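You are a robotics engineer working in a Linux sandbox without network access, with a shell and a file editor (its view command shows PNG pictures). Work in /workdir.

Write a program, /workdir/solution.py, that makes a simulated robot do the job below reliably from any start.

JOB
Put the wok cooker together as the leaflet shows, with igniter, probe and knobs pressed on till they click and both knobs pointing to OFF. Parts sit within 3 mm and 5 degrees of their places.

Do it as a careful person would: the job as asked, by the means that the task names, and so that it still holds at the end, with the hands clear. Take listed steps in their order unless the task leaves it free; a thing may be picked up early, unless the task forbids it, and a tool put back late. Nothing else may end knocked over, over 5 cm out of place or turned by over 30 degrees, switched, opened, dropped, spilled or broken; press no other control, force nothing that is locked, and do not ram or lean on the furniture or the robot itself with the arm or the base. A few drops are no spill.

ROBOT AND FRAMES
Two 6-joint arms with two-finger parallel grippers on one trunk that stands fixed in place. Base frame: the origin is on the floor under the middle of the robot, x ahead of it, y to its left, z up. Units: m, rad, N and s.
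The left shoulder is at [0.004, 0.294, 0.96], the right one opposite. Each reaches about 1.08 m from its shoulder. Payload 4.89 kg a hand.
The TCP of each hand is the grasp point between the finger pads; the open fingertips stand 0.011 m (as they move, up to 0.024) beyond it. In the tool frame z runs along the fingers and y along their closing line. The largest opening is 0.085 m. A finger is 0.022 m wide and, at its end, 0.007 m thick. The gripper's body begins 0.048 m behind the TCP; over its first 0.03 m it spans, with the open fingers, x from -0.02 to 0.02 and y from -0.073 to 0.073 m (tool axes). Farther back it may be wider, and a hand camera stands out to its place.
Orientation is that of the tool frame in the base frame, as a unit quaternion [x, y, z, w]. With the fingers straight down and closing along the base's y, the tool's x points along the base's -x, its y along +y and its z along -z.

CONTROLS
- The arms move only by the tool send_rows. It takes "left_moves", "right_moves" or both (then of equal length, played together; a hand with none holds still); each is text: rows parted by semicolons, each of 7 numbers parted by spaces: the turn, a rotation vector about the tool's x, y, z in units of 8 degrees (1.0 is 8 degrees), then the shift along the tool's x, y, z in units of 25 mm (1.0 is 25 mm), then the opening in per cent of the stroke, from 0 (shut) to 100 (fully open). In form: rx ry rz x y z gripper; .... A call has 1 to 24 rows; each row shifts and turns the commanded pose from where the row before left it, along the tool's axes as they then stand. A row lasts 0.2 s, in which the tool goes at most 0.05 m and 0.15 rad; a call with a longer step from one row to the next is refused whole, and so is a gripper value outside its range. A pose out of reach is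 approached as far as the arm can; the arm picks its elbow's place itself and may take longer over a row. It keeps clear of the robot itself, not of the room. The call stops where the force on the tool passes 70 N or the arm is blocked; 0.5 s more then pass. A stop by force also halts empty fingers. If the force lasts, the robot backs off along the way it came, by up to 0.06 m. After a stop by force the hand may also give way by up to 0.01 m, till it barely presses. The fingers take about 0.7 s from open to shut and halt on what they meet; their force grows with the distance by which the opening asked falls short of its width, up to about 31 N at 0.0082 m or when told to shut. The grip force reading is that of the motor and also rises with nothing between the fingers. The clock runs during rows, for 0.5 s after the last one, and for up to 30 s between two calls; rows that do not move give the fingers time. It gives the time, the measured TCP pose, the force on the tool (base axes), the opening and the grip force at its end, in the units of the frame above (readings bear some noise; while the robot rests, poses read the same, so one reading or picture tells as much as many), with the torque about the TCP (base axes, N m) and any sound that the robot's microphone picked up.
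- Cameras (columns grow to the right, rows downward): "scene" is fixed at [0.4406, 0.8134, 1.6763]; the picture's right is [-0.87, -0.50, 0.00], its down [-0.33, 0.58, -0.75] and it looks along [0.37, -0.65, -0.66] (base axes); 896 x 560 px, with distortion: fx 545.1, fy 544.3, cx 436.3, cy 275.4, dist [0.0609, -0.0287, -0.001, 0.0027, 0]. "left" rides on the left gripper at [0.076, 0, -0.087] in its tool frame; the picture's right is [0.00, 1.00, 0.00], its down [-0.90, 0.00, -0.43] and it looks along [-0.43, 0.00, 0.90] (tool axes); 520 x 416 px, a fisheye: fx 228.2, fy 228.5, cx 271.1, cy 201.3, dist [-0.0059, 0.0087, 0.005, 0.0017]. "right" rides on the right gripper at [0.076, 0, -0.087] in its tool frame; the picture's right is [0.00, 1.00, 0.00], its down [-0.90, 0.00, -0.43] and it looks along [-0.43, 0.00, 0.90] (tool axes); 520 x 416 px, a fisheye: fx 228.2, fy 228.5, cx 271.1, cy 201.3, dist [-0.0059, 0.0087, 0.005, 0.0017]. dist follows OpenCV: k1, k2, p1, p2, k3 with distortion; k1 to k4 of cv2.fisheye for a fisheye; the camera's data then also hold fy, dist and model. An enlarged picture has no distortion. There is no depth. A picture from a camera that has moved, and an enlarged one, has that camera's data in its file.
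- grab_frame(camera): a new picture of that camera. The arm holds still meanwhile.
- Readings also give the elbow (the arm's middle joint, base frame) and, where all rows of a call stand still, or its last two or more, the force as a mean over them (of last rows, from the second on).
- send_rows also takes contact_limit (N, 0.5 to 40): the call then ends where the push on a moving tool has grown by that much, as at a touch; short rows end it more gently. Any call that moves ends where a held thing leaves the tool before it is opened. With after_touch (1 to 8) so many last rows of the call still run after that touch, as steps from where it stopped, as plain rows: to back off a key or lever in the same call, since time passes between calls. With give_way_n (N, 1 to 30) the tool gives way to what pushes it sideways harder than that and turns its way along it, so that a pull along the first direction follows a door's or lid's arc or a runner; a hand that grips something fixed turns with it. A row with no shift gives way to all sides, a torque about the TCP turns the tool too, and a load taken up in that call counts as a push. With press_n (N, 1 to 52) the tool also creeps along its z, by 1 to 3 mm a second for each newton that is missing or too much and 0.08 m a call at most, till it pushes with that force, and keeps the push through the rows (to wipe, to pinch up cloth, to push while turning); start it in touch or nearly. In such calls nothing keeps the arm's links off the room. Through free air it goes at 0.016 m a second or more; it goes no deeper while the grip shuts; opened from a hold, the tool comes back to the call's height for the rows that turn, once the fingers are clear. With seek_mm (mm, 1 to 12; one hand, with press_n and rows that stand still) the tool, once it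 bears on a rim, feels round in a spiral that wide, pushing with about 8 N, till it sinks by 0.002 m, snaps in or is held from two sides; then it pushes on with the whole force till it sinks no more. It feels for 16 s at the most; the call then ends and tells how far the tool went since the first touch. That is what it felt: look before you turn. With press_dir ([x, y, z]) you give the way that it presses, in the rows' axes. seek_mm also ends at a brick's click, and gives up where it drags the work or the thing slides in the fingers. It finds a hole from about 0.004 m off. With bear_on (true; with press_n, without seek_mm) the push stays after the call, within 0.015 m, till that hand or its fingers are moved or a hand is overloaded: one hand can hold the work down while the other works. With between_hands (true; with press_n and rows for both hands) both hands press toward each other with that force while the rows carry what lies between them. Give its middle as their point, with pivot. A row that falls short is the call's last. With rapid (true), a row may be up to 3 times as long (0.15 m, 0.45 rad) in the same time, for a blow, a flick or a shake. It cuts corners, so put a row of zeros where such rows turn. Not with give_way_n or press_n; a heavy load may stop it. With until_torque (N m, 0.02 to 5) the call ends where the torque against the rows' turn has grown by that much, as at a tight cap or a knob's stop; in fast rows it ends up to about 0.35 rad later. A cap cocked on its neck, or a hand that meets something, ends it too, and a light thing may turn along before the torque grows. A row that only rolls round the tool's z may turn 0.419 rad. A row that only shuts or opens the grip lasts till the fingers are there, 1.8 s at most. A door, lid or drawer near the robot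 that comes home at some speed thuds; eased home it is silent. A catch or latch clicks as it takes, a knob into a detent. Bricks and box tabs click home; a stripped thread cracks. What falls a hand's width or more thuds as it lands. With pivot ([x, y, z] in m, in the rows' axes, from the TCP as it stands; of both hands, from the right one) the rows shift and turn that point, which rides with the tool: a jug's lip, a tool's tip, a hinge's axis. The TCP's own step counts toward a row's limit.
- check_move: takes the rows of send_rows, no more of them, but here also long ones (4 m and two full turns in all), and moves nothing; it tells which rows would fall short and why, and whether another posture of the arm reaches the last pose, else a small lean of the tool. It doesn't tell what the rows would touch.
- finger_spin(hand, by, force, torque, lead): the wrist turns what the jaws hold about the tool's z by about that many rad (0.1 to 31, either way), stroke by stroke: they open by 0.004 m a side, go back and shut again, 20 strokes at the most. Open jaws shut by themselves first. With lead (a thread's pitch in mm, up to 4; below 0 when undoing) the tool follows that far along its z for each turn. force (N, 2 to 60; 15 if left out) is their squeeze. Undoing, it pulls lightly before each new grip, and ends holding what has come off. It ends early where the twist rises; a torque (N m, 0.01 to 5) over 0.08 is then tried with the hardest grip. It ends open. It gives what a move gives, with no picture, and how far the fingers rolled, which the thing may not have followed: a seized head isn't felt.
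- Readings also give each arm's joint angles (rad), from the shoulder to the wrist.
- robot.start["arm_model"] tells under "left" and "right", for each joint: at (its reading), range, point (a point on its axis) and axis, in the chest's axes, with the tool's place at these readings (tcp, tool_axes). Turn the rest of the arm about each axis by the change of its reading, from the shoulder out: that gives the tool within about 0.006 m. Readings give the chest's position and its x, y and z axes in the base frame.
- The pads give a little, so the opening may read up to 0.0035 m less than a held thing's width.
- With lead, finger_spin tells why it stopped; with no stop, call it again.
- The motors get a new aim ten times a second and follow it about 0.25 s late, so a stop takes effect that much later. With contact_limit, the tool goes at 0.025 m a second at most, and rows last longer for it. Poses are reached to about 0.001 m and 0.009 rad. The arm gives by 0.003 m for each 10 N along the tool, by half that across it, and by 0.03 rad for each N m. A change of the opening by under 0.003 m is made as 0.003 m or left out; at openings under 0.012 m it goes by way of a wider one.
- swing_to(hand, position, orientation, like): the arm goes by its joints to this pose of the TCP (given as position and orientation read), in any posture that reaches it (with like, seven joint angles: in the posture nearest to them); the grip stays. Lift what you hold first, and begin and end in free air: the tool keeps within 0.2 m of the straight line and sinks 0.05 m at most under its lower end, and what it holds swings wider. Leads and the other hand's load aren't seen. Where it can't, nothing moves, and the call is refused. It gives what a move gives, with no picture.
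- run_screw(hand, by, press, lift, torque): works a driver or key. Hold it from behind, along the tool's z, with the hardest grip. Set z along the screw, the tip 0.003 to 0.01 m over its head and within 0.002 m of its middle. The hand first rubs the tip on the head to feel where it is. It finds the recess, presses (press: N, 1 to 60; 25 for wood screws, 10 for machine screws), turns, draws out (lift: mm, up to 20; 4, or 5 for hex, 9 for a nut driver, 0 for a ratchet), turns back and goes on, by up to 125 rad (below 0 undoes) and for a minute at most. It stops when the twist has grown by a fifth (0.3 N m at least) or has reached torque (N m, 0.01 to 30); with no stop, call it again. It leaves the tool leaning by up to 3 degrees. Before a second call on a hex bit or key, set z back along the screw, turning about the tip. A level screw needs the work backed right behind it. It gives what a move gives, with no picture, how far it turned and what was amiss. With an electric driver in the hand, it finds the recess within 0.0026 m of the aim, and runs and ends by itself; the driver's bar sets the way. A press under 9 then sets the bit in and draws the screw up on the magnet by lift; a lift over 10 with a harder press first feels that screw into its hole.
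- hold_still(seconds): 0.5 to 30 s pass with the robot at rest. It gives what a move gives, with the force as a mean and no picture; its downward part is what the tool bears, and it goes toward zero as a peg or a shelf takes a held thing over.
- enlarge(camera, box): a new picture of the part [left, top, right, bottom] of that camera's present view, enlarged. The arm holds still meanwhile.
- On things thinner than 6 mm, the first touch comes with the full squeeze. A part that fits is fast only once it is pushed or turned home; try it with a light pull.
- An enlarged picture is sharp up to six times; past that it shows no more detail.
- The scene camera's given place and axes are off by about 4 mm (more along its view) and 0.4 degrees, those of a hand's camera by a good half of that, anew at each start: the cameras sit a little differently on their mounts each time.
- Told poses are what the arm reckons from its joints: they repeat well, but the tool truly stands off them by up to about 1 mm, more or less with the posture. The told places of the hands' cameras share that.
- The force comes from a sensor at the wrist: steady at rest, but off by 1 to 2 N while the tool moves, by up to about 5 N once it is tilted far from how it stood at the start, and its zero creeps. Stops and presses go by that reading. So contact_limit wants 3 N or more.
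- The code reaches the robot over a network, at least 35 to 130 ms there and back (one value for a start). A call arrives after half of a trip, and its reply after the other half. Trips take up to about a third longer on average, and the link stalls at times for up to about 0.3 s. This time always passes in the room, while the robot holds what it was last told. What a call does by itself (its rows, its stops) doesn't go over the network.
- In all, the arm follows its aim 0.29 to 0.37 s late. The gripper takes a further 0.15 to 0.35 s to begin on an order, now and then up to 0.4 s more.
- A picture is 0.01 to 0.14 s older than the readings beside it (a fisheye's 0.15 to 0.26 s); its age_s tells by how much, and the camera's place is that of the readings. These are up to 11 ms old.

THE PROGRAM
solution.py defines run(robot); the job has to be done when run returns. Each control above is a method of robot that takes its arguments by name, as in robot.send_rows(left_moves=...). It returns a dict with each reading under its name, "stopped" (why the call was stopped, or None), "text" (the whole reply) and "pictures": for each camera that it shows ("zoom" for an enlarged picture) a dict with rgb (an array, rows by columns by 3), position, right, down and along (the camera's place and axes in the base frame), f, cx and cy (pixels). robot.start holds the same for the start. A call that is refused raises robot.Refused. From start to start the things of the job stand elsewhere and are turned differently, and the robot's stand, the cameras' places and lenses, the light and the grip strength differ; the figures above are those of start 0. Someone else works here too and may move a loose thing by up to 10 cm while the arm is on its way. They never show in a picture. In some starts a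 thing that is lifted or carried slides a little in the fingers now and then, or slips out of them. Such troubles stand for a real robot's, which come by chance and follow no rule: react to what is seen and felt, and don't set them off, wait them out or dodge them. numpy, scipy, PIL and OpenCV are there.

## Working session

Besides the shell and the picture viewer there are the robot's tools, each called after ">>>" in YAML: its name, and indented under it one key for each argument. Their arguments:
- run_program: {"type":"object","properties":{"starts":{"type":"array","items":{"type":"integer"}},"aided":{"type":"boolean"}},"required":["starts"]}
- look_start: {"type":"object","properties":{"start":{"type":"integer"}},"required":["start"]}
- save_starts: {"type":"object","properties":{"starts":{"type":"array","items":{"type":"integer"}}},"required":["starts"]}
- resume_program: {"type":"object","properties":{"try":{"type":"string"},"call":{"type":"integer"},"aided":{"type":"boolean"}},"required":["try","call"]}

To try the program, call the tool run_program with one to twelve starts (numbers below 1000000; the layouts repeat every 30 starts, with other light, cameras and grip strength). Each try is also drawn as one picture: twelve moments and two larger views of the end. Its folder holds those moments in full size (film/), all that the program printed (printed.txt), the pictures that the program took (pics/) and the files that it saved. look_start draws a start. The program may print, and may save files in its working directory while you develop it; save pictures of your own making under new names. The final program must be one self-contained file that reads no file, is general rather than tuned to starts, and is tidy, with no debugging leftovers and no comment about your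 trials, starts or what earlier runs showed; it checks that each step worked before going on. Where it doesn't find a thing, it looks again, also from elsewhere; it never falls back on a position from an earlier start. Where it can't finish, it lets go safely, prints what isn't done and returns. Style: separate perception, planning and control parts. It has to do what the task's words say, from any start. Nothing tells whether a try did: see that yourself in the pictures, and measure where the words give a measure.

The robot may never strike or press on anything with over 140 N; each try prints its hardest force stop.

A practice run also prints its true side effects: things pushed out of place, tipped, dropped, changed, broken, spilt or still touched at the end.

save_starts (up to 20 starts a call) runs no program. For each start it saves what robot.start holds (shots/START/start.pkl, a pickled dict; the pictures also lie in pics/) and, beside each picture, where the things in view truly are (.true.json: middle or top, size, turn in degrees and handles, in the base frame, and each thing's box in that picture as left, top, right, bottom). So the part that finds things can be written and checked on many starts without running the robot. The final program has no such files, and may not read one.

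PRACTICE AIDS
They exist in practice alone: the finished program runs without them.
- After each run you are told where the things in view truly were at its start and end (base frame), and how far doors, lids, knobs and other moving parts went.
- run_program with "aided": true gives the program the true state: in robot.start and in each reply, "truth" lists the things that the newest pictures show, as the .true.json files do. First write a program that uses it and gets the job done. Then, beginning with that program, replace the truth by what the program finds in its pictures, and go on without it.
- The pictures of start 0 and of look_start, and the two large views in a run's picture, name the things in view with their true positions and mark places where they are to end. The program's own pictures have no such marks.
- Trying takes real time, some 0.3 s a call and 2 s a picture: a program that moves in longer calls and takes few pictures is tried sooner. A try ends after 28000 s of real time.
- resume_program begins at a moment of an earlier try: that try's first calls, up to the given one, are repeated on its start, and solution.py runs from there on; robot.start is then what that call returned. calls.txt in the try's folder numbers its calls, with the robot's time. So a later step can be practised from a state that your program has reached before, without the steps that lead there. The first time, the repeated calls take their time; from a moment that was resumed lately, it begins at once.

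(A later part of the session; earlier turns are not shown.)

```bash
cd /workdir && ls && ls src dev && wc -l src/*.py && cat dev/build.py && free -m && ps aux --sort=-rss | head -8
```

```text
dev
pics
runs
shots
solution.py
src
start0
dev:
base0.py
build.py
d2.sh
dims.py
env.py
fit_body.py
fit_body2.py
he_world.pkl
hooks.py
inject.py
inject2.py
joint.py
lg.py
mk_scenes.py
mock.py
mont.py
presses.py
replay.py
scenes
show.py
src_017
src_021
src_025
src_026
src_026pre
stats.py
survey_script.py
t_5140.py
t_ck.py
t_ck2.py
t_ckstat.py
t_detect.py
t_diag.py
t_dir.py
t_drop.py
t_follow.py
t_held.py
t_held2.py
t_held3.py
t_held4.py
t_heldstat.py
t_ign.py
t_insp.py
t_kn.py
t_kn2.py
t_kn3.py
t_knob.py
t_lay.py
t_lay2.py
t_mc.py
t_mem.py
t_outl.py
t_over.py
t_pin.py
t_plan.py
t_plan2.py
t_press.py
t_refind.py
t_rival.py
t_slide.py
t_sock.py
t_sock2.py
t_spig.py
t_sup.py
t_survey.py
t_top.py
t_touch.py
top.py
truth.py

src:
00_head.py
10_geometry.py
20_models.py
25_colours.py
27_kinds.py
30_edges.py
35_scene.py
37_tracking.py
40_planning.py
50_control.py
60_job.py
    20 src/00_head.py
   334 src/10_geometry.py
   107 src/20_models.py
    60 src/25_colours.py
   167 src/27_kinds.py
   234 src/30_edges.py
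   456 src/35_scene.py
   162 src/37_tracking.py
   441 src/40_planning.py
   176 src/50_control.py
   436 src/60_job.py
  2593 total
import sys,glob
final='final' in sys.argv
src=''.join(open(f).read() for f in sorted(glob.glob('/workdir/src/*.py')))
if final: src=''.join(l for l in src.splitlines(True) if '#DEV' not in l)
else:
    src+='\n\n'+open('/workdir/dev/hooks.py').read()
    for extra in sys.argv[1:]: src+='\n\n'+(open(extra).read() if extra.endswith('.py') else extra)+'\n'
compile(src,'solution.py','exec'); open('/workdir/solution.py','w').write(src); print('built',len(src.splitlines()))
               total        used        free      shared  buff/cache   available
Mem:            3984         352        3544          13         326        3631
Swap:              0           0           0
USER       PID %CPU %MEM    VSZ   RSS TTY      STAT START   TIME COMMAND
root         1  0.4  0.3  67792 14696 ?        S<Ll 10:33   3:18 /process_api --firecracker-init --addr 0.0.0.0:2024 --max-ws-buffer-size 32768 --block-local-connections --log-vsock-port 5002 --control-vsock-port 5001 --listen-vsock-port 2024 --tcp-readiness-only --auth-required
agent    11554  0.0  0.1   7112  4236 ?        R    22:14   0:00 ps aux --sort=-rss
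agent      444  0.0  0.0   6056  3524 ?        Ss   10:33   0:00 bash /dev/fd/3
agent    11545  0.0  0.0   6056  3260 ?        S    22:14   0:00 bash /dev/fd/3
agent    11555  0.0  0.0   7696  3260 ?        S    22:14   0:00 head -8
agent    11546  0.0  0.0   5796  2900 ?        S    22:14   0:00 bash /dev/fd/3
```

```bash
cd /workdir && python3 dev/build.py && time python3 dev/mock.py 1 2>&1 | tail -30
```

```text
built 2653
The cooker is assembled.
clock 433 real 9 cpu 9
real	0m9.686s
user	0m9.230s
sys	0m0.275s
```

```bash
cd /workdir && cat src/00_head.py src/60_job.py
```

```text
"""Assemble the wok cooker as its leaflet shows.

Sections: geometry, models, perception, planning, control, and the job itself.
Poses are 4 x 4 matrices in the base frame; lengths are in metres unless a name says mm.
"""
import copy
import itertools
from dataclasses import dataclass
from functools import cached_property, lru_cache

import cv2
import numpy as np
from scipy import ndimage
from scipy.spatial.transform import Rotation

MM = 0.001
DEG = np.pi / 180
EX, EY, UP = np.eye(3)


# ======================================================================================
# The job: looking for things, handling them, and going through the leaflet
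# ======================================================================================

class Lookout:
    """Keeps the scene up to date by looking at it."""

    SURVEY_SIGHTS = ((0, 90), (-70, 58), (0, 52), (70, 58))  # azimuth and elevation in degrees
    CLOSE_SIGHTS = ((-55, 62), (0, 88), (55, 62))
    CHECK_SIGHTS = ((-50, 56), (50, 56))
    BOARD_LOADS = ([DRIP_BOWL, LARGE_CROWN, SMALL_CROWN, PROBE, IGNITER],
                   [FLAME_RING, FLAME_CAP] + 4 * [FINGER] + 2 * [GAS_KNOB])

    def __init__(self, rig, scene):
        self.rig, self.scene = rig, scene
        self.traces = []  # places where parts went missing
        self.decoys = []  # (kind, place) of look-alikes met in the present search
        self.unfound = 0  # how many parts the last hunt left missing
        self.hunts_in_vain = 0

    def side_middle(self, sign):
        return self.scene.middle + [-0.08, 0.33 * sign, -0.045]

    def settle_cooker(self, first_view):
        scene = self.scene
        views = [first_view] + self.rig.views_of(scene.middle, 0.19, 0.3, [(-10, 65)])
        fit = fit_pose(COOKER, scene.cooker, views, np.array([6, 3, 2, 1]) * MM, (0.02, (0.002, 0.002, 0.1)),
                       density=200)
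        dev_fit("cooker", COOKER, fit, views)  #DEV
        scene.cooker = fit.pose

    def follow_cooker(self):
        """See whether the cooker still stands where it did."""
        scene = self.scene
        views = self.rig.views_of(scene.middle, 0.25, 0.33, [(0, 72)])
        fit = refit_cooker(scene, views)
        dev_fit("follow", COOKER, fit, views, scene.cooker)  #DEV
        if fit.support > 0.7 * COOKER_SUPPORT and pose_steps(np.array([fit.pose, scene.cooker]), 0.15)[0] > 2 * MM:
            scene.move_cooker(fit.pose)

    def survey(self, sign):
        """Look over the counter on one side of the cooker for the board there and the parts that belong to it."""
        scene = self.scene
        corners = scene.middle + np.array([(-0.28, 0.1 * sign, 0), (0.2, 0.62 * sign, 0)])
        low, high = corners.min(0), corners.max(0)
        views = self.rig.views_of(self.side_middle(sign), 0.24, 0.4, [(sign * a, e) for a, e in self.SURVEY_SIGHTS])
        board = find_board(scene, views, low, high) if len(views) > 1 else None
        if board:
            scene.boards[board[0]] = board[1].pose
            missing = scene.missing()
            wanted = [kind for kind in dict.fromkeys(self.BOARD_LOADS[BOARDS.index(board[0])])
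                      for _ in range(missing.count(kind))]
            search = Search(scene, views, low, high, (scene.counter, scene.counter + BOARD_HEIGHT), decoys=self.decoys)
            found = search.find(wanted, SUSPECT_MERIT)
            dev_found("left" if sign > 0 else "right", found, views, scene)  #DEV
            self.confirm(search, wanted, found, SURE_MERIT)

    def confirm(self, search, wanted, found, sure=np.inf):
        """Look closely at finds whose merit is not sure, and search the same views again for those that prove false."""
        for _ in range(3):
            doubtful = [part for part in found if part.merit < sure and not part.inspected]
            for part in doubtful:
                if part in self.scene.parts and not self.inspect(part, doubted=True):
                    self.decoys.append((part.kind, part.middle))
            wanted = [kind for kind in self.scene.missing() if kind in wanted]
            if not doubtful or not wanted:
                break
            found = search.find(wanted, SUSPECT_MERIT)

    def inspect(self, part, doubted=False):
        """Find a part anew from close by; gives whether one of its kind is there. If not, the scene forgets it."""
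        scene, middle, radius = self.scene, part.middle, part.kind.shape.radius + 0.035
        views = self.rig.views_of(middle, radius, 0.2, self.CLOSE_SIGHTS)
        if len(views) < 2:
            part.inspected = True
            return True
        scene.parts.remove(part)
        low, high = middle - radius, middle + radius
        found = Search(scene, views, low, high, scene.levels(low, high), [part]).find([part.kind], CLOSE_MERIT)
        if not found:  # its colour may blend with the ground, yet its outline still show
            fit = fit_seated(scene, part, part.pose, views)
            if fit.contour > 0.55 and not scene.occupied(part.kind, fit.pose):
                found = [Part(part.kind, fit.pose)]
                scene.parts += found
        for new in found:
            new.inspected = True
            if new.kind.shape is PLUG and new.pose[2, 2] < 0.8:
                new.pose = tip_settled(scene, new, views)
            new.pose = top_settled(new.kind, new.pose, views)
        dev_found("inspect", found, views, scene)  #DEV
        if not found and not doubted:
            self.traces.append(middle)
        return bool(found)

    def lose(self, part, place):
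        self.scene.parts.remove(part)
        self.traces.append(place)

    def comb(self, centre, radius, sights):
        """Search a region for all missing parts; known ones that are not where they were are missing too."""
        scene = self.scene
        views = self.rig.views_of(centre, radius, 0.16 + radius, sights)
        if len(views) < 2:
            return
        for part in scene.loose():
            in_view = np.abs(part.middle - centre)[:2].max() < 0.8 * radius
            if in_view and refit_resting(scene, part, views).contour < 0.2:
                scene.parts.remove(part)
        low, high, wanted = centre - 1.1 * radius, centre + 1.1 * radius, scene.missing()
        search = Search(scene, views, low, high, scene.levels(low, high), decoys=self.decoys)
        found = search.find(wanted, SUSPECT_MERIT)
        dev_found("comb", found, views, scene)  #DEV
        self.confirm(search, wanted, found)

    def hunt(self):
        """Look for missing parts: on boards not yet seen, where they went missing, then all over counter and cooker."""
        scene, self.decoys = self.scene, []
        for sign in (-1, 1):
            if not any(sign * (T[1, 3] - scene.middle[1]) > 0 for T in scene.boards.values()):
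                self.survey(sign)
        regions = [(np.append(place[:2], min(place[2], scene.cooker[2, 3])), 0.14) for place in self.traces[::-1][:2]]
        wide = [(self.side_middle(sign), 0.26) for sign in (1, -1)] + [(scene.middle + [-0.06, 0, 0], 0.23)]
        near = [(self.side_middle(sign) + [x, y, 0], 0.14)
                for sign in (1, -1) for x in (-0.1, 0.1) for y in (-0.12, 0.12)]
        home_side = 1 if set(scene.missing()) & set(self.BOARD_LOADS[0]) else -1
        likeliest = regions[0][0] if regions else self.side_middle(home_side)
        for group in (wide, near):
            regions += sorted(group, key=lambda region: np.linalg.norm(region[0] - likeliest))
        swing = (0, 25, -25)[self.hunts_in_vain % 3]
        sights = [(swing - 45, 60), (0, 88), (swing + 45, 60), (swing, 48)]
        for centre, radius in regions:
            if scene.missing():
                self.comb(centre, radius, sights if radius > 0.2 else sights[:3])
        self.traces, self.unfound = [], len(scene.missing())
        self.hunts_in_vain += bool(scene.missing())

    def check(self, parts):
        """Gives those of some seated parts that do not sit right, at a first look and at a closer one."""
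        return [part for part in self.astray(parts, self.CHECK_SIGHTS) if self.astray([part], self.CLOSE_SIGHTS)]

    def astray(self, parts, sights):
        """Those of some seated parts that views from several sides show off their places."""
        scene = self.scene
        centre = np.mean([part.middle for part in parts], axis=0)
        radius = max(np.linalg.norm(part.middle - centre) + part.kind.shape.radius for part in parts) + 0.025
        views = self.rig.views_of(centre, radius, 0.15 + 0.7 * radius, sights)
        if not views:
            return []
        dev_fit("cooker check", COOKER, Fit(scene.cooker), views, scene.cooker)  #DEV
        views, wrong = [registered(scene, view, centre, parts) for view in views], []
        for part in parts:
            target = nearest_equivalent(part.kind, scene.cooker @ part.seat.place, part.pose)
            fit = fit_seated(scene, part, target, views)
            dev_fit("check " + part.kind.name, part.kind.shape, fit, views, target)  #DEV
            distance, angle = mismatch(part.kind, top_settled(part.kind, fit.pose, views), target)
            marked = not part.kind.spots or spot_match(part.kind.spots, fit.pose[None], views, 1.5 * MM)[0] > 0.3
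            tolerance = (4 if part.seat.clicks else 2.6) * MM  # a part that has clicked home is held in its place
            if fit.contour < 0.25 or distance > tolerance or angle > 4.3 * DEG or not marked:
                wrong.append(part)
        return wrong


class Handler:
    """Carries one part at a time."""

    def __init__(self, rig, scene, lookout):
        self.rig, self.scene, self.lookout, self.planner = rig, scene, lookout, rig.planner

    def carry(self, move):
        """Make a planned move; after any trouble the hand is empty and the scene is brought up to date."""
        arm = self.rig.arms[move.side]
        try:
            self.pick_up(arm, move)
            self.put_down(arm, move, move.target, move.seat)
        except FAULTS:
            self.planner.setbacks.append((move.part.kind, arm.side, move.source @ move.grip.tool))
            if self.rig.load:
                self.give_back(arm, move)
            raise

    def close_in(self, arm, part, tool, opening):
        """Bring the hand before a part and sight it; gives the tool pose, put right for where the part is seen."""
        roomy = np.isfinite(self.planner.crowding(backed_off(tool)[None], STROKE, self.scene.things())[0])
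        arm.opening = STROKE if roomy else opening
        self.rig.travel(arm, backed_off(tool))
        view = arm.look(part.middle, part.kind.shape.radius + 0.015)
        fit = refit_resting(self.scene, part, [view])
        dev_fit("pick " + part.kind.name, part.kind.shape, fit, [view], part.pose)  #DEV
        distance, angle = mismatch(part.kind, fit.pose, part.pose)
        if fit.contour < 0.3 or distance > 5 * MM or angle > 12 * DEG:
            self.lookout.inspect(part)
            raise Trouble(f"the {part.kind.name} is not as it was seen")
        expected, part.pose = part.pose, nearest_equivalent(part.kind, fit.pose, part.pose)
        return part.pose @ inverse(expected) @ tool

    def nudge(self, nudge):
        arm, part, before = self.rig.arms[nudge.side], nudge.part, nudge.part.middle
        tool = self.close_in(arm, part, nudge.tool, nudge.opening)
        arm.set_opening(nudge.opening)
        arm.glide(backed_off(tool, 0.02))
        if arm.feel(backed_off(tool, -4 * MM * nudge.rolls), 12 * MM, 5) == nudge.rolls:
            dev_note(f"touch off {((arm.tool - tool)[:3, 3] * 1000).round(1)}")  #DEV
            start = shifted(arm.aim, -2.2 * MM * nudge.rolls * UP)
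            arm.send(arm.line(start, 1 * MM) + arm.line(shifted(start, nudge.stroke), 2.5 * MM, start), True,
                     contact_limit=22 if nudge.rolls else 12)
            part.pose = shifted(part.pose, nudge.shift)
        relief = 0 if nudge.rolls else -2 * MM * unit(nudge.stroke)
        arm.send(arm.line(shifted(backed_off(arm.aim, 8 * MM), relief), 1.5 * MM))
        arm.glide(backed_off(arm.aim))
        dev_note(f"expected {part.middle.round(3)}")  #DEV
        self.lookout.inspect(part)
        alike = [other for other in self.scene.parts if other.kind is part.kind]
        if any(np.linalg.norm(other.middle - before) < 4 * MM for other in alike):
            self.planner.setbacks.append((part.kind, arm.side, tool))
            raise Trouble(f"the {part.kind.name} did not shift")

    def pick_up(self, arm, move):
        part, grip = move.part, move.grip
        part.pose = move.source
        tool = self.close_in(arm, part, part.pose @ grip.tool, grip.width + 2 * move.gap)
        arm.opening = grip.width + 2 * move.gap
        arm.glide(backed_off(tool, 0.035))
        if arm.feel(tool, 6 * MM) and np.linalg.norm(arm.tool[:3, 3] - tool[:3, 3]) > 3 * MM:
            self.withdraw(arm, part, f"the fingers met something at the {part.kind.name}")
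        arm.set_opening(0)
        dev_note(f"grip {grip.width * 1000:.1f} reads {arm.width * 1000:.1f}")  #DEV
        if not self.holds(arm, grip):
            arm.set_opening(max(arm.width, grip.width) + 2 * move.gap)
            self.withdraw(arm, part, f"the grip on the {part.kind.name} failed")
        self.rig.load = part, centred_between_pads(inverse(arm.tool) @ part.pose, grip)
        arm.glide(shifted(arm.aim, LIFT * UP))

    @staticmethod
    def holds(arm, grip):
        return arm.width > 1 * MM and abs(arm.width - grip.width) < 4 * MM

    def withdraw(self, arm, part, why):
        arm.glide(backed_off(arm.aim))
        self.lookout.inspect(part)
        raise Trouble(why)

    def line_up(self, arm, move, target, seat):
        """Sight the held part and its place, and bring it above that; gives the part's pose at the place."""
        part, held = self.rig.load
        kind = part.kind
        aside = 0.028 if seat and kind.shape.radius < 0.055 else 0
        self.rig.travel(arm, self.planner.sighting(arm.side, target @ inverse(held), arm.width, self.rig.load, aside))
        if not self.holds(arm, move.grip):
            raise Trouble(f"the {kind.name} has left the hand")
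        middles = apply(np.array([arm.tool @ held, target]), kind.shape.middle[None])[:, 0]
        view = arm.look(middles.mean(0), max(kind.shape.radius + 0.03, 0.065))
        fit = fit_held(kind, held, view)
        dev_fit("held " + kind.name, kind.shape, fit, [view], arm.tool @ held)  #DEV
        part.pose = nearest_equivalent(kind, fit.pose, arm.tool @ held)
        held = inverse(arm.tool) @ part.pose
        self.rig.load = part, held
        if seat:
            assembly = fit_assembly(self.scene, [view], target[:3, 3])
            dev_fit("assembly", COOKER, assembly, [view], self.scene.cooker)  #DEV
            target = nearest_equivalent(kind, assembly.pose @ seat.place, target)
        above = shifted(target @ inverse(held), ((seat.entry if seat else 0) + 12) * MM * UP)
        level = shifted(above, (arm.aim[2, 3] - above[2, 3]) * UP)
        arm.follow(np.array([arm.aim] + arm.line(level, 0.005) + arm.line(above, 0.005, level)))
        return target

    def insert(self, arm, target, seat):
        """Lower the held part into its seat, and press it if it has to click; gives whether it found the way in."""
        goal, entry = target @ inverse(self.rig.load[1]), seat.entry * MM

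        def left():
            dev_note(f"off {((arm.tool - goal)[:3, 3] * 1000).round(1)}")  #DEV
            return arm.tool[2, 3] - goal[2, 3] - seat.drop * MM

        arm.clicked, unloaded = False, arm.force
        enough = entry / 2 + 1 * MM if seat.clicks else 2.5 * MM
        arm.feel(shifted(goal, -5 * MM * UP), entry + 8 * MM, 9)
        if left() > enough and seat.clicks:
            arm.press(8, goal[2, 3] + enough, unloaded)
        if left() > enough:
            arm.seek()
        if left() > max(entry / 2 + seat.clicks * 1.5 * MM, 2.5 * MM):
            return False
        if seat.clicks:
            arm.press(34, min(goal[2, 3] - 2.5 * MM, arm.tool[2, 3] - 3.5 * MM), unloaded)
            if not arm.clicked:
                self.planner.setbacks.append((seat.kind, arm.side, goal))
                self.let_go(arm, shifted(target, 2 * MM * UP), None)
                raise Trouble(f"the {seat.kind.name} did not click")
        return True

    def put_down(self, arm, move, target, seat):
        part = move.part
        for _ in range(2):
            target = self.line_up(arm, move, target, seat)
            if not seat:
                arm.feel(shifted(target @ inverse(self.rig.load[1]), -6 * MM * UP), 12 * MM)
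            if not seat or self.insert(arm, target, seat):
                break
            if not self.holds(arm, move.grip):
                raise Trouble(f"the {part.kind.name} has left the hand")
            arm.glide(shifted(arm.aim, (seat.entry + 12) * MM * UP))
        else:
            self.planner.setbacks.append((part.kind, arm.side, target @ move.grip.tool))
            raise Trouble(f"the {part.kind.name} did not go into its place")
        self.let_go(arm, target, seat)
        if seat and seat.clicks and not arm.clicked:
            part.seat = None

    def let_go(self, arm, T, seat):
        """Open the hand on the held part, which then stands at pose T, and draw back."""
        part = self.rig.load[0]
        arm.set_opening(arm.width + 2 * NARROW_GAP + 1 * MM)
        part.pose, part.seat, part.merit, part.inspected, self.rig.load = T, seat, 0, False, None
        arm.glide(backed_off(arm.aim))

    def give_back(self, arm, move):
        """Put the held part back where it came from, or else down where it is; if it has fallen, note where."""
        try:
            if self.holds(arm, move.grip):
                self.put_down(arm, move, move.source, None)
        except FAULTS:
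            if self.rig.load and self.holds(arm, move.grip):
                arm.feel(shifted(arm.aim, (self.scene.counter - arm.aim[2, 3]) * UP), 0)
                self.let_go(arm, arm.tool @ self.rig.load[1], None)
        if self.rig.load:
            self.rig.load = None
            self.lookout.lose(move.part, arm.tool[:3, 3])
            arm.glide(shifted(arm.aim, LIFT * UP))


class Job:
    OVERVIEWS = ((0.62, 0.2, -10), (0.62, -0.1, -10), (0.55, 0.35, 10))  # x, y and heading (degrees) of the left hand
    MOST_HUNTS = 4

    def __init__(self, robot):
        self.arms = {side: Arm(robot, side) for side in ("left", "right")}
        self.kinematics = {side: Kinematics(side, robot.start["chest position"]) for side in self.arms}
        self.scene = self.rig = self.lookout = self.handler = None

    def get_bearings(self):
        """Look for the cooker from one place after another, and set up the scene round it."""
        arm = self.arms["left"]
        for x, y, heading in self.OVERVIEWS:
            arm.glide(pose(turn(UP * heading * DEG) @ turn(-EY * 15 * DEG) @ DOWN, [x, y, 1.27]))
            arm.calibrate()
            view = arm.look(apply(arm.tool, np.array([-0.03, 0, 0.3])), 0.3)
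            fit = find_cooker(view, (0.94, 0.96, 0.98))
            if fit and fit.support > COOKER_SUPPORT:
                break
        else:
            raise Trouble("the cooker was not found")
        self.scene = Scene(fit.pose)
        self.rig = Rig(self.arms, Planner(self.scene, self.kinematics))
        self.lookout = Lookout(self.rig, self.scene)
        self.handler = Handler(self.rig, self.scene, self.lookout)
        self.rig.park(self.arms["right"])
        self.rig.active = arm
        self.lookout.settle_cooker(view)

    def open_seats(self, step):
        return [seat for seat in step if not any(part.seat is seat for part in self.scene.parts)]

    def at_hand(self, seats):
        return [part for part in self.scene.loose() if any(part.kind is seat.kind for seat in seats)]

    def advance(self, seats):
        """Make one move towards filling the seats. Awkward parts come first; of seats alike, the farthest."""
        for part in self.at_hand(seats):
            unsure = part.kind.shape is PLUG or part.pose[2, 2] < 0.99 or part.merit < SURE_MERIT
            if unsure and not part.inspected and not self.lookout.inspect(part):
                return
        seats = sorted(seats, key=lambda seat: -(self.scene.cooker @ seat.place)[0, 3])
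        usual, parts = self.rig.planner, self.at_hand(seats)
        urgent = [part for part in parts if self.scene.at_brink(part) or part in self.scene.lying_on_cooker()]
        for planner, choice in itertools.product((usual, usual.at_a_pinch()), filter(None, (urgent, parts))):
            nudge = planner.best_nudge(choice)
            if nudge:
                dev_note(f"== nudge {nudge.part.kind.name} {nudge.side} {nudge.part.middle.round(3)} {(nudge.shift * 1000).round()} cost {nudge.cost:.1f}")  #DEV
                return self.handler.nudge(nudge)
            move = seats[0].kind is FINGER and planner.best_move(choice, seats[:1]) or planner.best_move(choice, seats)
            if move:
                dev_move(move)  #DEV
                return self.handler.carry(move)
        for part in parts:
            self.lookout.inspect(part)
        raise Trouble("no way was found to bring a part to its place")

    def approve(self, step):
        """Check the seated parts of a step; any that does not sit right counts as loose again."""
        wrong = self.lookout.check([part for part in self.scene.parts if part.seat in step])
        for part in wrong:
            print(f"The {part.kind.name} does not sit right.")
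            part.seat = None
            self.lookout.inspect(part)
        return not wrong

    def complete(self, step):
        """Work at a step of the leaflet till it is seen to be done; gives whether it was."""
        lookout, cooker_in_doubt = self.lookout, step is not LEAFLET[0] and self.open_seats(step)
        for _ in range(5 * len(step) + 8):
            seats = self.open_seats(step)
            try:
                if cooker_in_doubt:
                    lookout.follow_cooker()
                    cooker_in_doubt = False
                if len(self.scene.missing()) > lookout.unfound or seats and not self.at_hand(seats):
                    if lookout.hunts_in_vain == self.MOST_HUNTS:
                        print(f"Not found: {', '.join(kind.name for kind in self.scene.missing())}.")
                        return False
                    lookout.hunt()
                elif seats:
                    self.advance(seats)
                elif self.approve(step):
                    return True
            except FAULTS as trouble:
                print(f"Trouble: {trouble}.")
                cooker_in_doubt = True
        return False

    def run(self):
        done = False
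        try:
            self.get_bearings()
            done = all(self.complete(step) for step in LEAFLET + LEAFLET[-3:-1])  # the hand may have upset the last two
            if self.rig.active:
                self.rig.park(self.rig.active)
        except FAULTS as trouble:
            print(f"Trouble: {trouble}.")
        undone = [seat.kind.name for step in LEAFLET for seat in (self.open_seats(step) if self.scene else step)]
        print("The cooker is assembled." if done else f"Not done: {', '.join(undone) or 'the last check'}.")


def run(robot):
    dev_run(robot, Job)  #DEV
    return  #DEV
    Job(robot).run()
```

```bash
cd /workdir && cat src/40_planning.py
```

```text
# ======================================================================================
# Planning: reach, clearance, paths, viewpoints and grips
# ======================================================================================

BACK_OFF, LIFT = 48 * MM, 32 * MM  # the straight strokes along the fingers and upwards at a grip
WIDE_GAP, NARROW_GAP = 7 * MM, 3 * MM  # between each open pad and the part
CAMERA_PLACE, CAMERA_TILT = np.array([76, 0, -87]) * MM, 25.4 * DEG


class Kinematics:
    """One arm with its elbow up. A posture is (heading, shoulder, elbow, hand pitch, hand swing, hand roll)."""

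    UPPER_ARM, FOREARM, WRIST_SIDE, WRIST_LINK, HAND = 0.425, 0.392, 0.134, 0.1, 0.242
    LOW = np.array([-2.0, -1.0, 0.25, -1.5, -1.15, -2.9])
    HIGH = np.array([2.0, 1.6, 2.6, 1.15, 1.15, 2.9])

    def __init__(self, side, chest):
        self.sign = 1 if side == "left" else -1
        self.base = np.add(chest, [0.06, 0.42 * self.sign, 0])

    @staticmethod
    def axes(heading):
        c, s = np.cos(heading), np.sin(heading)
        return np.stack([c, s, 0 * c], -1), np.stack([-s, c, 0 * c], -1)

    def postures(self, tools):
        x, z = tools[..., :3, 0], tools[..., :3, 2]
        wrist = tools[..., :3, 3] - self.HAND * z - self.base
        aside = np.arcsin(np.minimum(self.WRIST_SIDE / np.hypot(wrist[..., 0], wrist[..., 1]), 1))
        heading = np.arctan2(wrist[..., 1], wrist[..., 0]) + self.sign * aside
        ahead, left = self.axes(heading)
        swing = np.arcsin(np.clip(np.sum(z * left, -1), -1, 1))
        pitch = np.arctan2(-np.sum(z * ahead, -1), -z[..., 2])
        link = np.cos(pitch)[..., None] * ahead - np.sin(pitch)[..., None] * UP
        end = wrist - self.WRIST_LINK * link
        out, up = np.sum(end * ahead, -1), end[..., 2]
        bend = (out ** 2 + up ** 2 - self.UPPER_ARM ** 2 - self.FOREARM ** 2) / (2 * self.UPPER_ARM * self.FOREARM)
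        elbow = np.arccos(np.clip(bend, -1, 1))
        shoulder = np.arctan2(out, up) - np.arctan2(self.FOREARM * np.sin(elbow),
                                                    self.UPPER_ARM + self.FOREARM * np.cos(elbow))
        roll = np.arctan2(np.sum(np.cross(x, link) * z, -1), -np.sum(link * x, -1))
        return np.stack([heading, shoulder, elbow, pitch, swing, roll], -1)

    def links(self, postures):
        """The tool poses of postures, and points along the forearm and the wrist."""
        ahead, left = self.axes(postures[:, 0])
        _, shoulder, elbow, pitch, swing, roll = postures.T[..., None]
        joint = self.base + self.UPPER_ARM * (np.sin(shoulder) * ahead + np.cos(shoulder) * UP)
        end = joint + self.FOREARM * (np.sin(shoulder + elbow) * ahead + np.cos(shoulder + elbow) * UP)
        link = np.cos(pitch) * ahead - np.sin(pitch) * UP
        corner = end - self.sign * self.WRIST_SIDE * left
        wrist = corner + self.WRIST_LINK * link
        z = np.sin(swing) * left - np.cos(swing) * (np.sin(pitch) * ahead + np.cos(pitch) * UP)
        x = -np.cos(roll) * link - np.sin(roll) * np.cross(z, link)
        points = [0.5 * joint + 0.5 * end, 0.25 * joint + 0.75 * end, end, (end + corner) / 2, corner, wrist]
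        return poses_from(np.stack([x, np.cross(z, x), z], -1), wrist + self.HAND * z), np.stack(points, 1)

    def allows(self, postures):
        return np.all((postures > self.LOW) & (postures < self.HIGH), axis=-1)

    def strain(self, tools):
        """The cost of holding the tool at each pose; infinite out of reach or where the camera meets the arm."""
        postures = self.postures(tools)
        _, _, elbow, _, swing, roll = postures.T
        cost = 2 * np.maximum(0.7 - elbow, 0) ** 2 + 0.3 * swing ** 2 + 0.04 * roll ** 2
        cost[~self.allows(postures)] = np.inf
        near = np.flatnonzero(np.isfinite(cost))
        camera = apply(tools[near], CAMERA_PLACE[None] - 0.01 * UP)
        cost[near[np.linalg.norm(self.links(postures[near])[1][:, :3] - camera, axis=2).min(1) < 0.115]] = np.inf
        return cost


def backed_off(tools, distance=BACK_OFF):
    return shifted(tools, -distance * tools[..., :3, 2])


def rolling_poses():
    """Tool poses with the shut fingertips' lowest edge at the origin and along x."""
    return np.array([pose(turn(EX * pitch * DEG)) @ shifted(grip.tool, np.sign(pitch) * 6.5 * MM * EY)
                     for grip in grip_at(np.zeros(3), -UP, EY, 0, 0) for pitch in (0, 15, -15, 30, -30)])


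@lru_cache(None)
def pushing_poses(opening):
    """Tool poses, closing across y, with the lower fingertip about at the origin."""
    poses = []
    leans, pitches = np.array([0, 20, -20, 34, -34, 41, -41, 48, -48, 56, -56]) * DEG, np.array([0, 20, -20]) * DEG
    for lean, pitch in itertools.product(leans, pitches):
        R = turn(EX * pitch) @ turn(EY * lean)
        middle = R @ EX * -np.sign(lean) * (opening / 2 + 3.25 * MM * (opening > 0))
        poses += [shifted(grip.tool, np.array([x, 0, z]) * MM) for grip in grip_at(middle, R @ -UP, R @ EX, opening, 0)
                  for x in (0, 2, -2) for z in (0, 2, 4) if lean or not opening]
    return np.array(poses)


@dataclass
class Rating:
    """For each arm and grip: the cost at one place, the part's pose that achieves it, and the pads' gap."""
    cost: np.ndarray
    pose: np.ndarray
    gap: np.ndarray


@dataclass
class Move:
    """One carry of a part, to its seat or to a place where it can be gripped anew."""
    cost: float
    part: Part
    side: str
    grip: Grip
    source: np.ndarray
    gap: float
    target: np.ndarray
    seat: object


@dataclass
class Nudge:
    """A fingertip pushes a lying plug lengthwise, or bears down on it and rolls it."""
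    cost: float
    part: Part
    side: str
    tool: np.ndarray    # where the stroke begins
    opening: float
    rolls: bool
    stroke: np.ndarray  # of the hand
    shift: np.ndarray   # of the plug


class Planner:
    REGRIP = 2.0  # the cost of putting a part down on the way
    NUDGE = 0.4   # the cost of shifting a plug before it is gripped
    TIGHT = 1.5   # the cost of a grip from which on that is worth a thought
    ARM_RADIUS = 0.06
    LITTER = 0.06  # how high things may stand on the counter unknown to the scene

    def __init__(self, scene, kinematics):
        self.scene, self.kinematics = scene, kinematics
        self.setbacks = []  # (kind, side, tool pose) of grips that did not work
        self.slack = 0.0    # by how much the knuckles and the hand's body count as slimmer than their model
        self.patience = 40  # how many routes by waystations are tried

    def at_a_pinch(self):
        """A planner for when this one finds no way: it tries more routes and spends the hand model's margin."""
        planner = copy.copy(self)
        planner.slack, planner.patience = 4 * MM, 160
        return planner

    def gaps(self, tools, spheres, things, far):
        """The room round each sphere at each tool pose, up to far; behind the work stand things not modelled."""
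        points = apply(tools, spheres[:, :3]).reshape(-1, 3)
        radii = np.tile(spheres[:, 3], len(tools))
        reach = radii + np.tile(np.broadcast_to(far, len(spheres)), len(tools))
        rear = self.scene.rear(points[:, 1]) + np.minimum(0.7 * (points[:, 2] - self.scene.counter), 0.2)
        distance = np.minimum(self.scene.distance(points, things, reach), 0.8 * (rear - points[:, 0]))
        return (distance - radii).reshape(len(tools), len(spheres))

    def arm_gaps(self, side, tools, things):
        arm = self.kinematics[side]
        points = arm.links(arm.postures(tools))[1]
        distance = self.scene.distance(points.reshape(-1, 3), things, self.ARM_RADIUS + 0.05)
        return distance.reshape(points.shape[:2]).min(1) - self.ARM_RADIUS

    def crowding(self, tools, opening, things):
        """The cost of the hand's nearness to things; infinite where it would touch one."""
        spheres = hand_spheres(round(opening, 4))
        gaps = self.gaps(tools, spheres, things, spheres[:, 4]) + self.slack * (spheres[:, 3] > 7 * MM)
        share = (gaps / spheres[:, 4]).min(1)
        return np.where(share > 0.05, 3.5 * np.maximum(1 - share, 0) ** 2, np.inf)

    def path(self, side, start, goal, opening, load=None):
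        """Closely spaced tool poses from start to goal, arched as far as it takes to clear everything.

        load is (part, its pose in the tool frame).
        """
        arm, spheres = self.kinematics[side], hand_spheres(round(opening, 4))[::2, :4]
        things = self.scene.things(*(load or ())[:1])
        if load:
            skin = apply(load[1], load[0].kind.shape.skin(12 * MM))
            spheres = np.vstack([spheres, np.column_stack([skin, np.zeros(len(skin))])])
        first, last = arm.postures(start), arm.postures(goal)
        best = None
        for rise in (0, 0.03, 0.06, 0.1, 0.15, 0.22, 0.3):
            raised = [posture - rise * np.eye(6)[1] for posture in (first, last)]
            postures = np.vstack([np.linspace(first, raised[0], 8), np.linspace(*raised, 60),
                                  np.linspace(raised[1], last, 8)])
            tools = arm.links(postures)[0]
            lowest = (apply(tools, spheres[:, :3])[..., 2] - spheres[:, 3]).min(1)
            room = np.minimum.reduce([self.gaps(tools, spheres, things, 0.03).min(1),
                                      self.arm_gaps(side, tools, things),
                                      np.maximum(lowest - self.scene.counter - self.LITTER, 0.008)])
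            way = np.gradient(np.cumsum(np.append(0, pose_steps(tools))))
            cost = rise + 60 * np.sum(way * np.maximum(1 - room / 0.03, 0) ** 3)
            if best is None or cost < best[0]:
                best = cost, tools
            if room.min() > 0.03:
                break
        return best[1]

    def viewpoint(self, side, now, point, azimuth, elevation, distance, above_axis=16 * DEG):
        """A tool pose whose camera sees the point, clear of the fingers, from about the given direction."""
        wish = turn(UP * azimuth * DEG) @ turn(EY * elevation * DEG) @ EX
        sights = unit(wish + lattice(np.arange(-0.15, 1.3, 0.15), np.arange(-0.45, 0.5, 0.15), [0]).reshape(-1, 3))
        sight_in_tool = turn(EY * (above_axis - CAMERA_TILT)) @ UP
        level = np.array([turn_onto(DOWN @ sight_in_tool, sight) @ DOWN for sight in sights])
        rolls = np.arange(-165, 166, 15) * DEG
        rotations = np.concatenate([turn(sights * roll) @ level for roll in rolls])
        sights = np.tile(sights, (len(rolls), 1))
        tools = poses_from(rotations, point - distance * sights - rotations @ CAMERA_PLACE)
        arm = self.kinematics[side]
        cost = (arm.strain(tools) + 3 * angle_between(sights, wish)
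                + 0.25 * np.abs(arm.postures(tools) - arm.postures(now)).max(1))
        order = np.argsort(cost)[:200]
        tools = tools[order[np.isfinite(cost[order])]]
        things = self.scene.things()
        free = (self.gaps(tools, hand_spheres(STROKE)[::2], things, 0.03).min(1, initial=1) > 0.025)
        free &= self.arm_gaps(side, tools, things) > 0.025
        return tools[np.argmax(free)] if free.any() else None

    def sighting(self, side, goal, width, load, aside):
        """A tool pose above goal, and aside of it if there is room, so that the load leaves its place in view."""
        (part, held), things = load, self.scene.things(load[0])
        tools = np.array([shifted(goal, height * UP + shift * unit(goal[:3, 1] * [1, 1, 0]))
                          for height in (LIFT, LIFT + 0.02) for shift in (aside, -aside, 0)])
        skin = apply(held, part.kind.shape.skin(6 * MM))
        spheres = np.vstack([hand_spheres(round(width, 4))[:, :4], np.column_stack([skin, np.zeros(len(skin))])])
        room = np.minimum(self.gaps(tools, spheres, things, 0.012).min(1), 0.012)
        cost = self.kinematics[side].strain(tools) - 100 * room
        return tools[np.argmin(cost + [0, 0, 0.6, 0.2, 0.2, 0.8])]

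    @staticmethod
    def holds(kind, T):
        """Every way to grip a part from above: the grip's number, the part's equivalent pose, the tool's pose."""
        spins = np.eye(4)[None]
        if kind.round:
            topmost = np.arctan2(T[2, 1], T[2, 0]) if abs(T[2, 2]) < 0.99 else 0
            spins = poses_from(turn(np.outer(topmost + np.arange(0, 360, 10) * DEG, UP)), np.zeros((36, 3)))
        index, poses = np.tile(np.arange(len(kind.grips)), len(spins)), np.repeat(T @ spins, len(kind.grips), 0)
        tools = poses @ np.array([grip.tool for grip in kind.grips])[index]
        downward = tools[:, 2, 2] < -0.2
        return index[downward], poses[downward], tools[downward]

    def effort(self, side, tools):
        """The cost of gripping at each pose, with the strokes before and after, as far as reach goes."""
        arm = self.kinematics[side]
        cost = arm.strain(tools) + 0.4 * np.arccos(np.clip(-tools[:, 2, 2], -1, 1)) ** 2
        for stroke in (backed_off(tools), shifted(tools, LIFT * UP)):
            near = np.flatnonzero(np.isfinite(cost))
            cost[near[~arm.allows(arm.postures(stroke[near]))]] = np.inf
        return cost

    def distrust(self, kind, side, tools):
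        """The cost of poses that are like those at which the hand has failed before."""
        return sum(1.5 * ((np.linalg.norm(tools[:, :3, 3] - tool[:3, 3], axis=1) < 0.03)
                          & (np.sum(tools[:, :3, :3] * tool[:3, :3], axis=(1, 2)) > 2.7))
                   for k, s, tool in self.setbacks if k is kind and s == side)

    def rate(self, kind, T, things, gaps):
        """Rate all grips on a part at pose T among the things."""
        index, poses, tools = self.holds(kind, T)
        widths = np.array([grip.width for grip in kind.grips])[index]
        effort = np.array([self.effort(side, tools) for side in self.kinematics])
        for row, side in zip(effort, self.kinematics):
            near = np.flatnonzero(np.isfinite(row))
            row[near[self.arm_gaps(side, tools[near], things) < 0.015]] = np.inf
            row += self.distrust(kind, side, tools)
        crowding = np.full((len(gaps), len(tools)), np.inf)
        for width in np.unique(widths):
            live = np.flatnonzero((widths == width) & np.isfinite(effort).any(0))
            shut = self.stroke_crowding(tools[live], [lift * UP for lift in (0, 0.014, LIFT)], width, things)
            live, shut = live[np.isfinite(shut)], shut[np.isfinite(shut)]
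            backs = [-back * tools[live, :3, 2] for back in (0, 0.012, 0.03, BACK_OFF)]
            for row, gap in zip(crowding, gaps):
                opened = self.stroke_crowding(tools[live], backs, width + 2 * gap, things + [(kind.shape, T)])
                row[live] = np.maximum(shut, opened) + 0.3 * (gap < max(gaps))
        cost = effort + crowding.min(0)
        per_grip = np.where(index == np.arange(len(kind.grips))[:, None], cost[:, None], np.inf)
        best = per_grip.argmin(2)
        return Rating(per_grip.min(2), poses[best], np.array(gaps)[crowding.argmin(0)][best])

    def rate_pick(self, part, T):
        return self.rate(part.kind, T, self.scene.things(part), [WIDE_GAP, NARROW_GAP])

    def rate_seat(self, part, seat):
        place = shifted(self.scene.cooker @ seat.place, seat.drop * MM * UP)
        rating = self.rate(part.kind, place, self.scene.things(part), [NARROW_GAP])
        rating.pose = shifted(rating.pose, -seat.drop * MM * UP)
        if self.scene.obstructed(part, place):
            rating.cost += np.inf
        if seat.clicks:  # a hand that leans far presses badly
            leans = np.array([angle_between(grip.tool[:3, 2], -UP) for grip in part.kind.grips])
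            rating.cost += 3 * ramp(leans, 46 * DEG, 66 * DEG)
        return rating

    def stroke_crowding(self, tools, offsets, opening, things):
        worst = np.zeros(len(tools))
        for offset in offsets:
            live = np.flatnonzero(np.isfinite(worst))
            worst[live] = np.maximum(worst[live], self.crowding(shifted(tools, offset)[live], opening, things))
        return worst

    def waystations(self, part):
        """Free resting poses for a part on the boards and the cooker's top, with the least cost of each grip there."""
        kind, things = part.kind, self.scene.things(part)
        headings = turn(np.outer(np.arange(12), UP) * 30 * DEG)
        attitudes = [np.eye(3)] if kind.round else list(headings)
        for R in (turn(np.array(side) * DEG) for side in kind.sides):
            if kind.shape is PLUG or part.pose[2, 2] < 0.5 and (kind.round or R[2] @ part.pose[2, :3] > -0.85):
                attitudes += list(headings @ R)
        spots = np.vstack([apply(T, lattice(*(spaced(a + 0.02, b - 0.02, 0.03) for a, b in shape.solids[0].box.T[:2]),
                                            [0]).reshape(-1, 3)) for shape, T in self.scene.fixtures()])
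        stations, bounds = [], []
        for R in attitudes:
            skin = kind.shape.skin(6 * MM) @ R.T
            foot = (skin.min(0) + skin.max(0)) / 2 * [1, 1, 0] + skin[:, 2].min() * UP
            outline = cv2.convexHull(np.float32(skin[:, :2] - foot[:2]))[:, 0]
            footprint = np.vstack([outline + 0.012 * unit(outline), outline / 2, [(0, 0)]])
            points = (spots[:, None] + np.insert(footprint, 2, 0, axis=1)).reshape(-1, 3)
            beneath = self.scene.distance(points - 3 * MM * UP, self.scene.fixtures()).reshape(len(spots), -1)
            around = self.scene.distance(points + 8 * MM * UP, things).reshape(len(spots), -1)
            places = poses_from(R, spots[(beneath.max(1) < -2 * MM) & (around.min(1) > 7 * MM)] - foot)
            index, _, tools = self.holds(kind, pose(R, -foot))
            above = np.array([(apply(tool, hand_spheres(round(kind.grips[i].width + 2 * NARROW_GAP, 4))[:, :3])[:, 2]
                               - hand_spheres(STROKE)[:, 3]).min() > 0 for i, tool in zip(index, tools)])
            index, tools = index[above], tools[above]
            for place in places:
                bound = np.full((len(self.kinematics), len(kind.grips)), np.inf)
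                for row, side in zip(bound, self.kinematics):
                    np.minimum.at(row, index, self.effort(side, shifted(tools, place[:3, 3] + foot)))
                stations.append(place)
                bounds.append(bound)
        return stations, np.array(bounds)

    def best_move(self, parts, seats):
        """The cheapest next carry that leads one of the parts to one of the seats; None if there is none."""
        picks = {part: self.rate_pick(part, part.pose) for part in parts}
        places = {part: {seat: self.rate_seat(part, seat) for seat in seats if seat.kind is part.kind}
                  for part in parts}
        moves = [self.move(part, picks[part], place, 0, seat) for part in parts for seat, place in places[part].items()
                 if part.kind.shows_heading(part.pose)]
        for part in sorted(parts, key=lambda part: picks[part].cost.min()):
            finish = np.min([place.cost for place in places[part].values()], axis=0)
            limit = min([move.cost for move in moves], default=np.inf)
            if picks[part].cost.min() + finish.min() + self.REGRIP + 0.5 < limit:
                moves += self.detours(part, picks[part], finish, limit)
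        return min((move for move in moves if np.isfinite(move.cost)), key=lambda move: move.cost, default=None)

    def move(self, part, pick, place, rest, seat):
        cost = pick.cost + place.cost + rest + [grip.cost for grip in part.kind.grips]
        best = np.unravel_index(np.argmin(cost), cost.shape)
        return Move(cost[best], part, list(self.kinematics)[best[0]], part.kind.grips[best[1]], pick.pose[best],
                    pick.gap[best], place.pose[best], seat)

    def detours(self, part, pick, finish, limit):
        """The first carry of the best route by one or two waystations, which are rated in full only as needed."""
        stations, costs = self.waystations(part)
        grips, ratings = np.array([grip.cost for grip in part.kind.grips]), {}
        for _ in range(self.patience if stations else 0):
            by_one = (costs + grips + finish).min((1, 2)) + self.REGRIP
            onward = costs + by_one[:, None, None]
            by_two = (costs + grips + onward.min(0)).reshape(len(stations), -1)
            rest = np.minimum(by_one, by_two.min(1) + self.REGRIP)
            total = (pick.cost + grips + costs).min((1, 2)) + rest
            route = [np.argmin(total)]
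            if not total[route[0]] < limit:
                break
            if rest[route[0]] < by_one[route[0]]:
                route.append(onward.reshape(len(stations), -1)[:, by_two[route[0]].argmin()].argmin())
            unrated = [k for k in route if k not in ratings]
            if not unrated:
                return [self.move(part, pick, ratings[route[0]], rest[route[0]], None)]
            for k in unrated:
                ratings[k] = self.rate(part.kind, stations[k], self.scene.things(part), [WIDE_GAP])
                costs[k] = ratings[k].cost
            if len(ratings) % 12 < len(unrated):
                costs[[k not in ratings for k in range(len(stations))]] += 0.25
        return []

    def can_shift(self, part, T, shift):
        """Whether a plug at pose T has a free way over level ground that is known to be there."""
        skin = apply(T, PLUG.skin(3 * MM))
        floor, things = skin[:, 2].min(), self.scene.things(part)
        flank = skin[skin[:, 2] > floor + 4 * MM]
        rooms = [self.scene.distance(flank + share * shift, things).min() for share in np.linspace(0, 1, 12)]
        end = apply(T, PLUG.middle) + shift
        borne = self.scene.distance(np.array([[*end[:2], floor - 5 * MM]]), things)[0] < -2 * MM
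        free = min(rooms) > min(rooms[0], 0) - 0.7 * MM
        return borne and free and (shift[0] > 0 or end[0] > self.scene.front - 10 * MM)

    def nudge(self, part, T, shift):
        """The best way to shift a plug that lies at pose T; its cost is infinite if there is none."""
        axis = unit(T[:3, 2] * [1, 1, 0])
        rolls = abs(shift @ axis) < 1 * MM
        axis = axis if rolls else unit(shift)
        if rolls:
            point, stroke = apply(T, 10 * MM * UP) + 7 * MM * UP - shift / 2, 2 * shift
        else:
            point, stroke = apply(T, PLUG.middle) - 29 * MM * axis, shift + 5 * MM * axis
        frame = pose(np.column_stack([np.cross(axis, UP), axis, UP]), point)
        things = self.scene.things(part) + [(COOKER, shifted(self.scene.cooker, 4 * MM * UP))]
        nudges = []
        for opening in (0,) if rolls else (0, STROKE):
            tools = frame @ (rolling_poses() if rolls else pushing_poses(opening))
            offsets = [share * stroke - back * tools[:, :3, 2]
                       for share in (0, 0.3, 0.6, 1) for back in (0, 0.02, BACK_OFF)]
            cost = self.stroke_crowding(tools, offsets, opening, things) / 3
            for side in self.kinematics:
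                total = cost + np.maximum(self.effort(side, tools), self.effort(side, shifted(tools, stroke))) / 3
                total += self.distrust(part.kind, side, tools) / 3
                total[self.arm_gaps(side, tools, things) < 0.015] = np.inf
                nudges.append(Nudge(total.min(), part, side, tools[total.argmin()], opening, rolls, stroke, shift))
        return min(nudges, key=lambda nudge: nudge.cost)

    def pick_cost(self, part, T):
        return self.rate_pick(part, T).cost.min()

    def best_nudge(self, parts):
        """If all the parts are plugs that are hard to get at: the first of the nudges that ease that most."""
        plugs = [part for part in parts if part.kind.shape is PLUG and abs(part.pose[2, 2]) < 0.3]
        best, limit = None, min(self.pick_cost(part, part.pose) for part in parts) if plugs else 0
        for part in plugs if limit > self.TIGHT else []:
            T = self.scene.grounded(part)
            along, aside = unit(T[:3, 2] * [1, 1, 0]), unit(np.cross(T[:3, 2], UP))
            pushes = [push * MM * (along + skew * aside) for push in sorted(range(-90, 91, 15), key=abs)
                      for skew in (0, 0.07, -0.07)][2:]
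            for push, roll in itertools.product(pushes, (0, 8, -8, 14, -14)):
                shifts = [shift for shift in (push, roll * MM * aside) if shift.any()]
                places = [T, shifted(T, push)][:len(shifts)]
                if not shifts or not all(self.can_shift(part, *leg) for leg in zip(places, shifts)):
                    continue
                cost = sum(self.NUDGE + 6 * np.linalg.norm(shift) for shift in shifts)
                if cost < limit:
                    cost += self.pick_cost(part, shifted(part.pose, sum(shifts)))
                if cost < limit:
                    nudges = [self.nudge(part, *leg) for leg in zip(places, shifts)]
                    cost += sum(nudge.cost for nudge in nudges)
                    if cost < limit:
                        best, limit = nudges[0], cost
        return best
```

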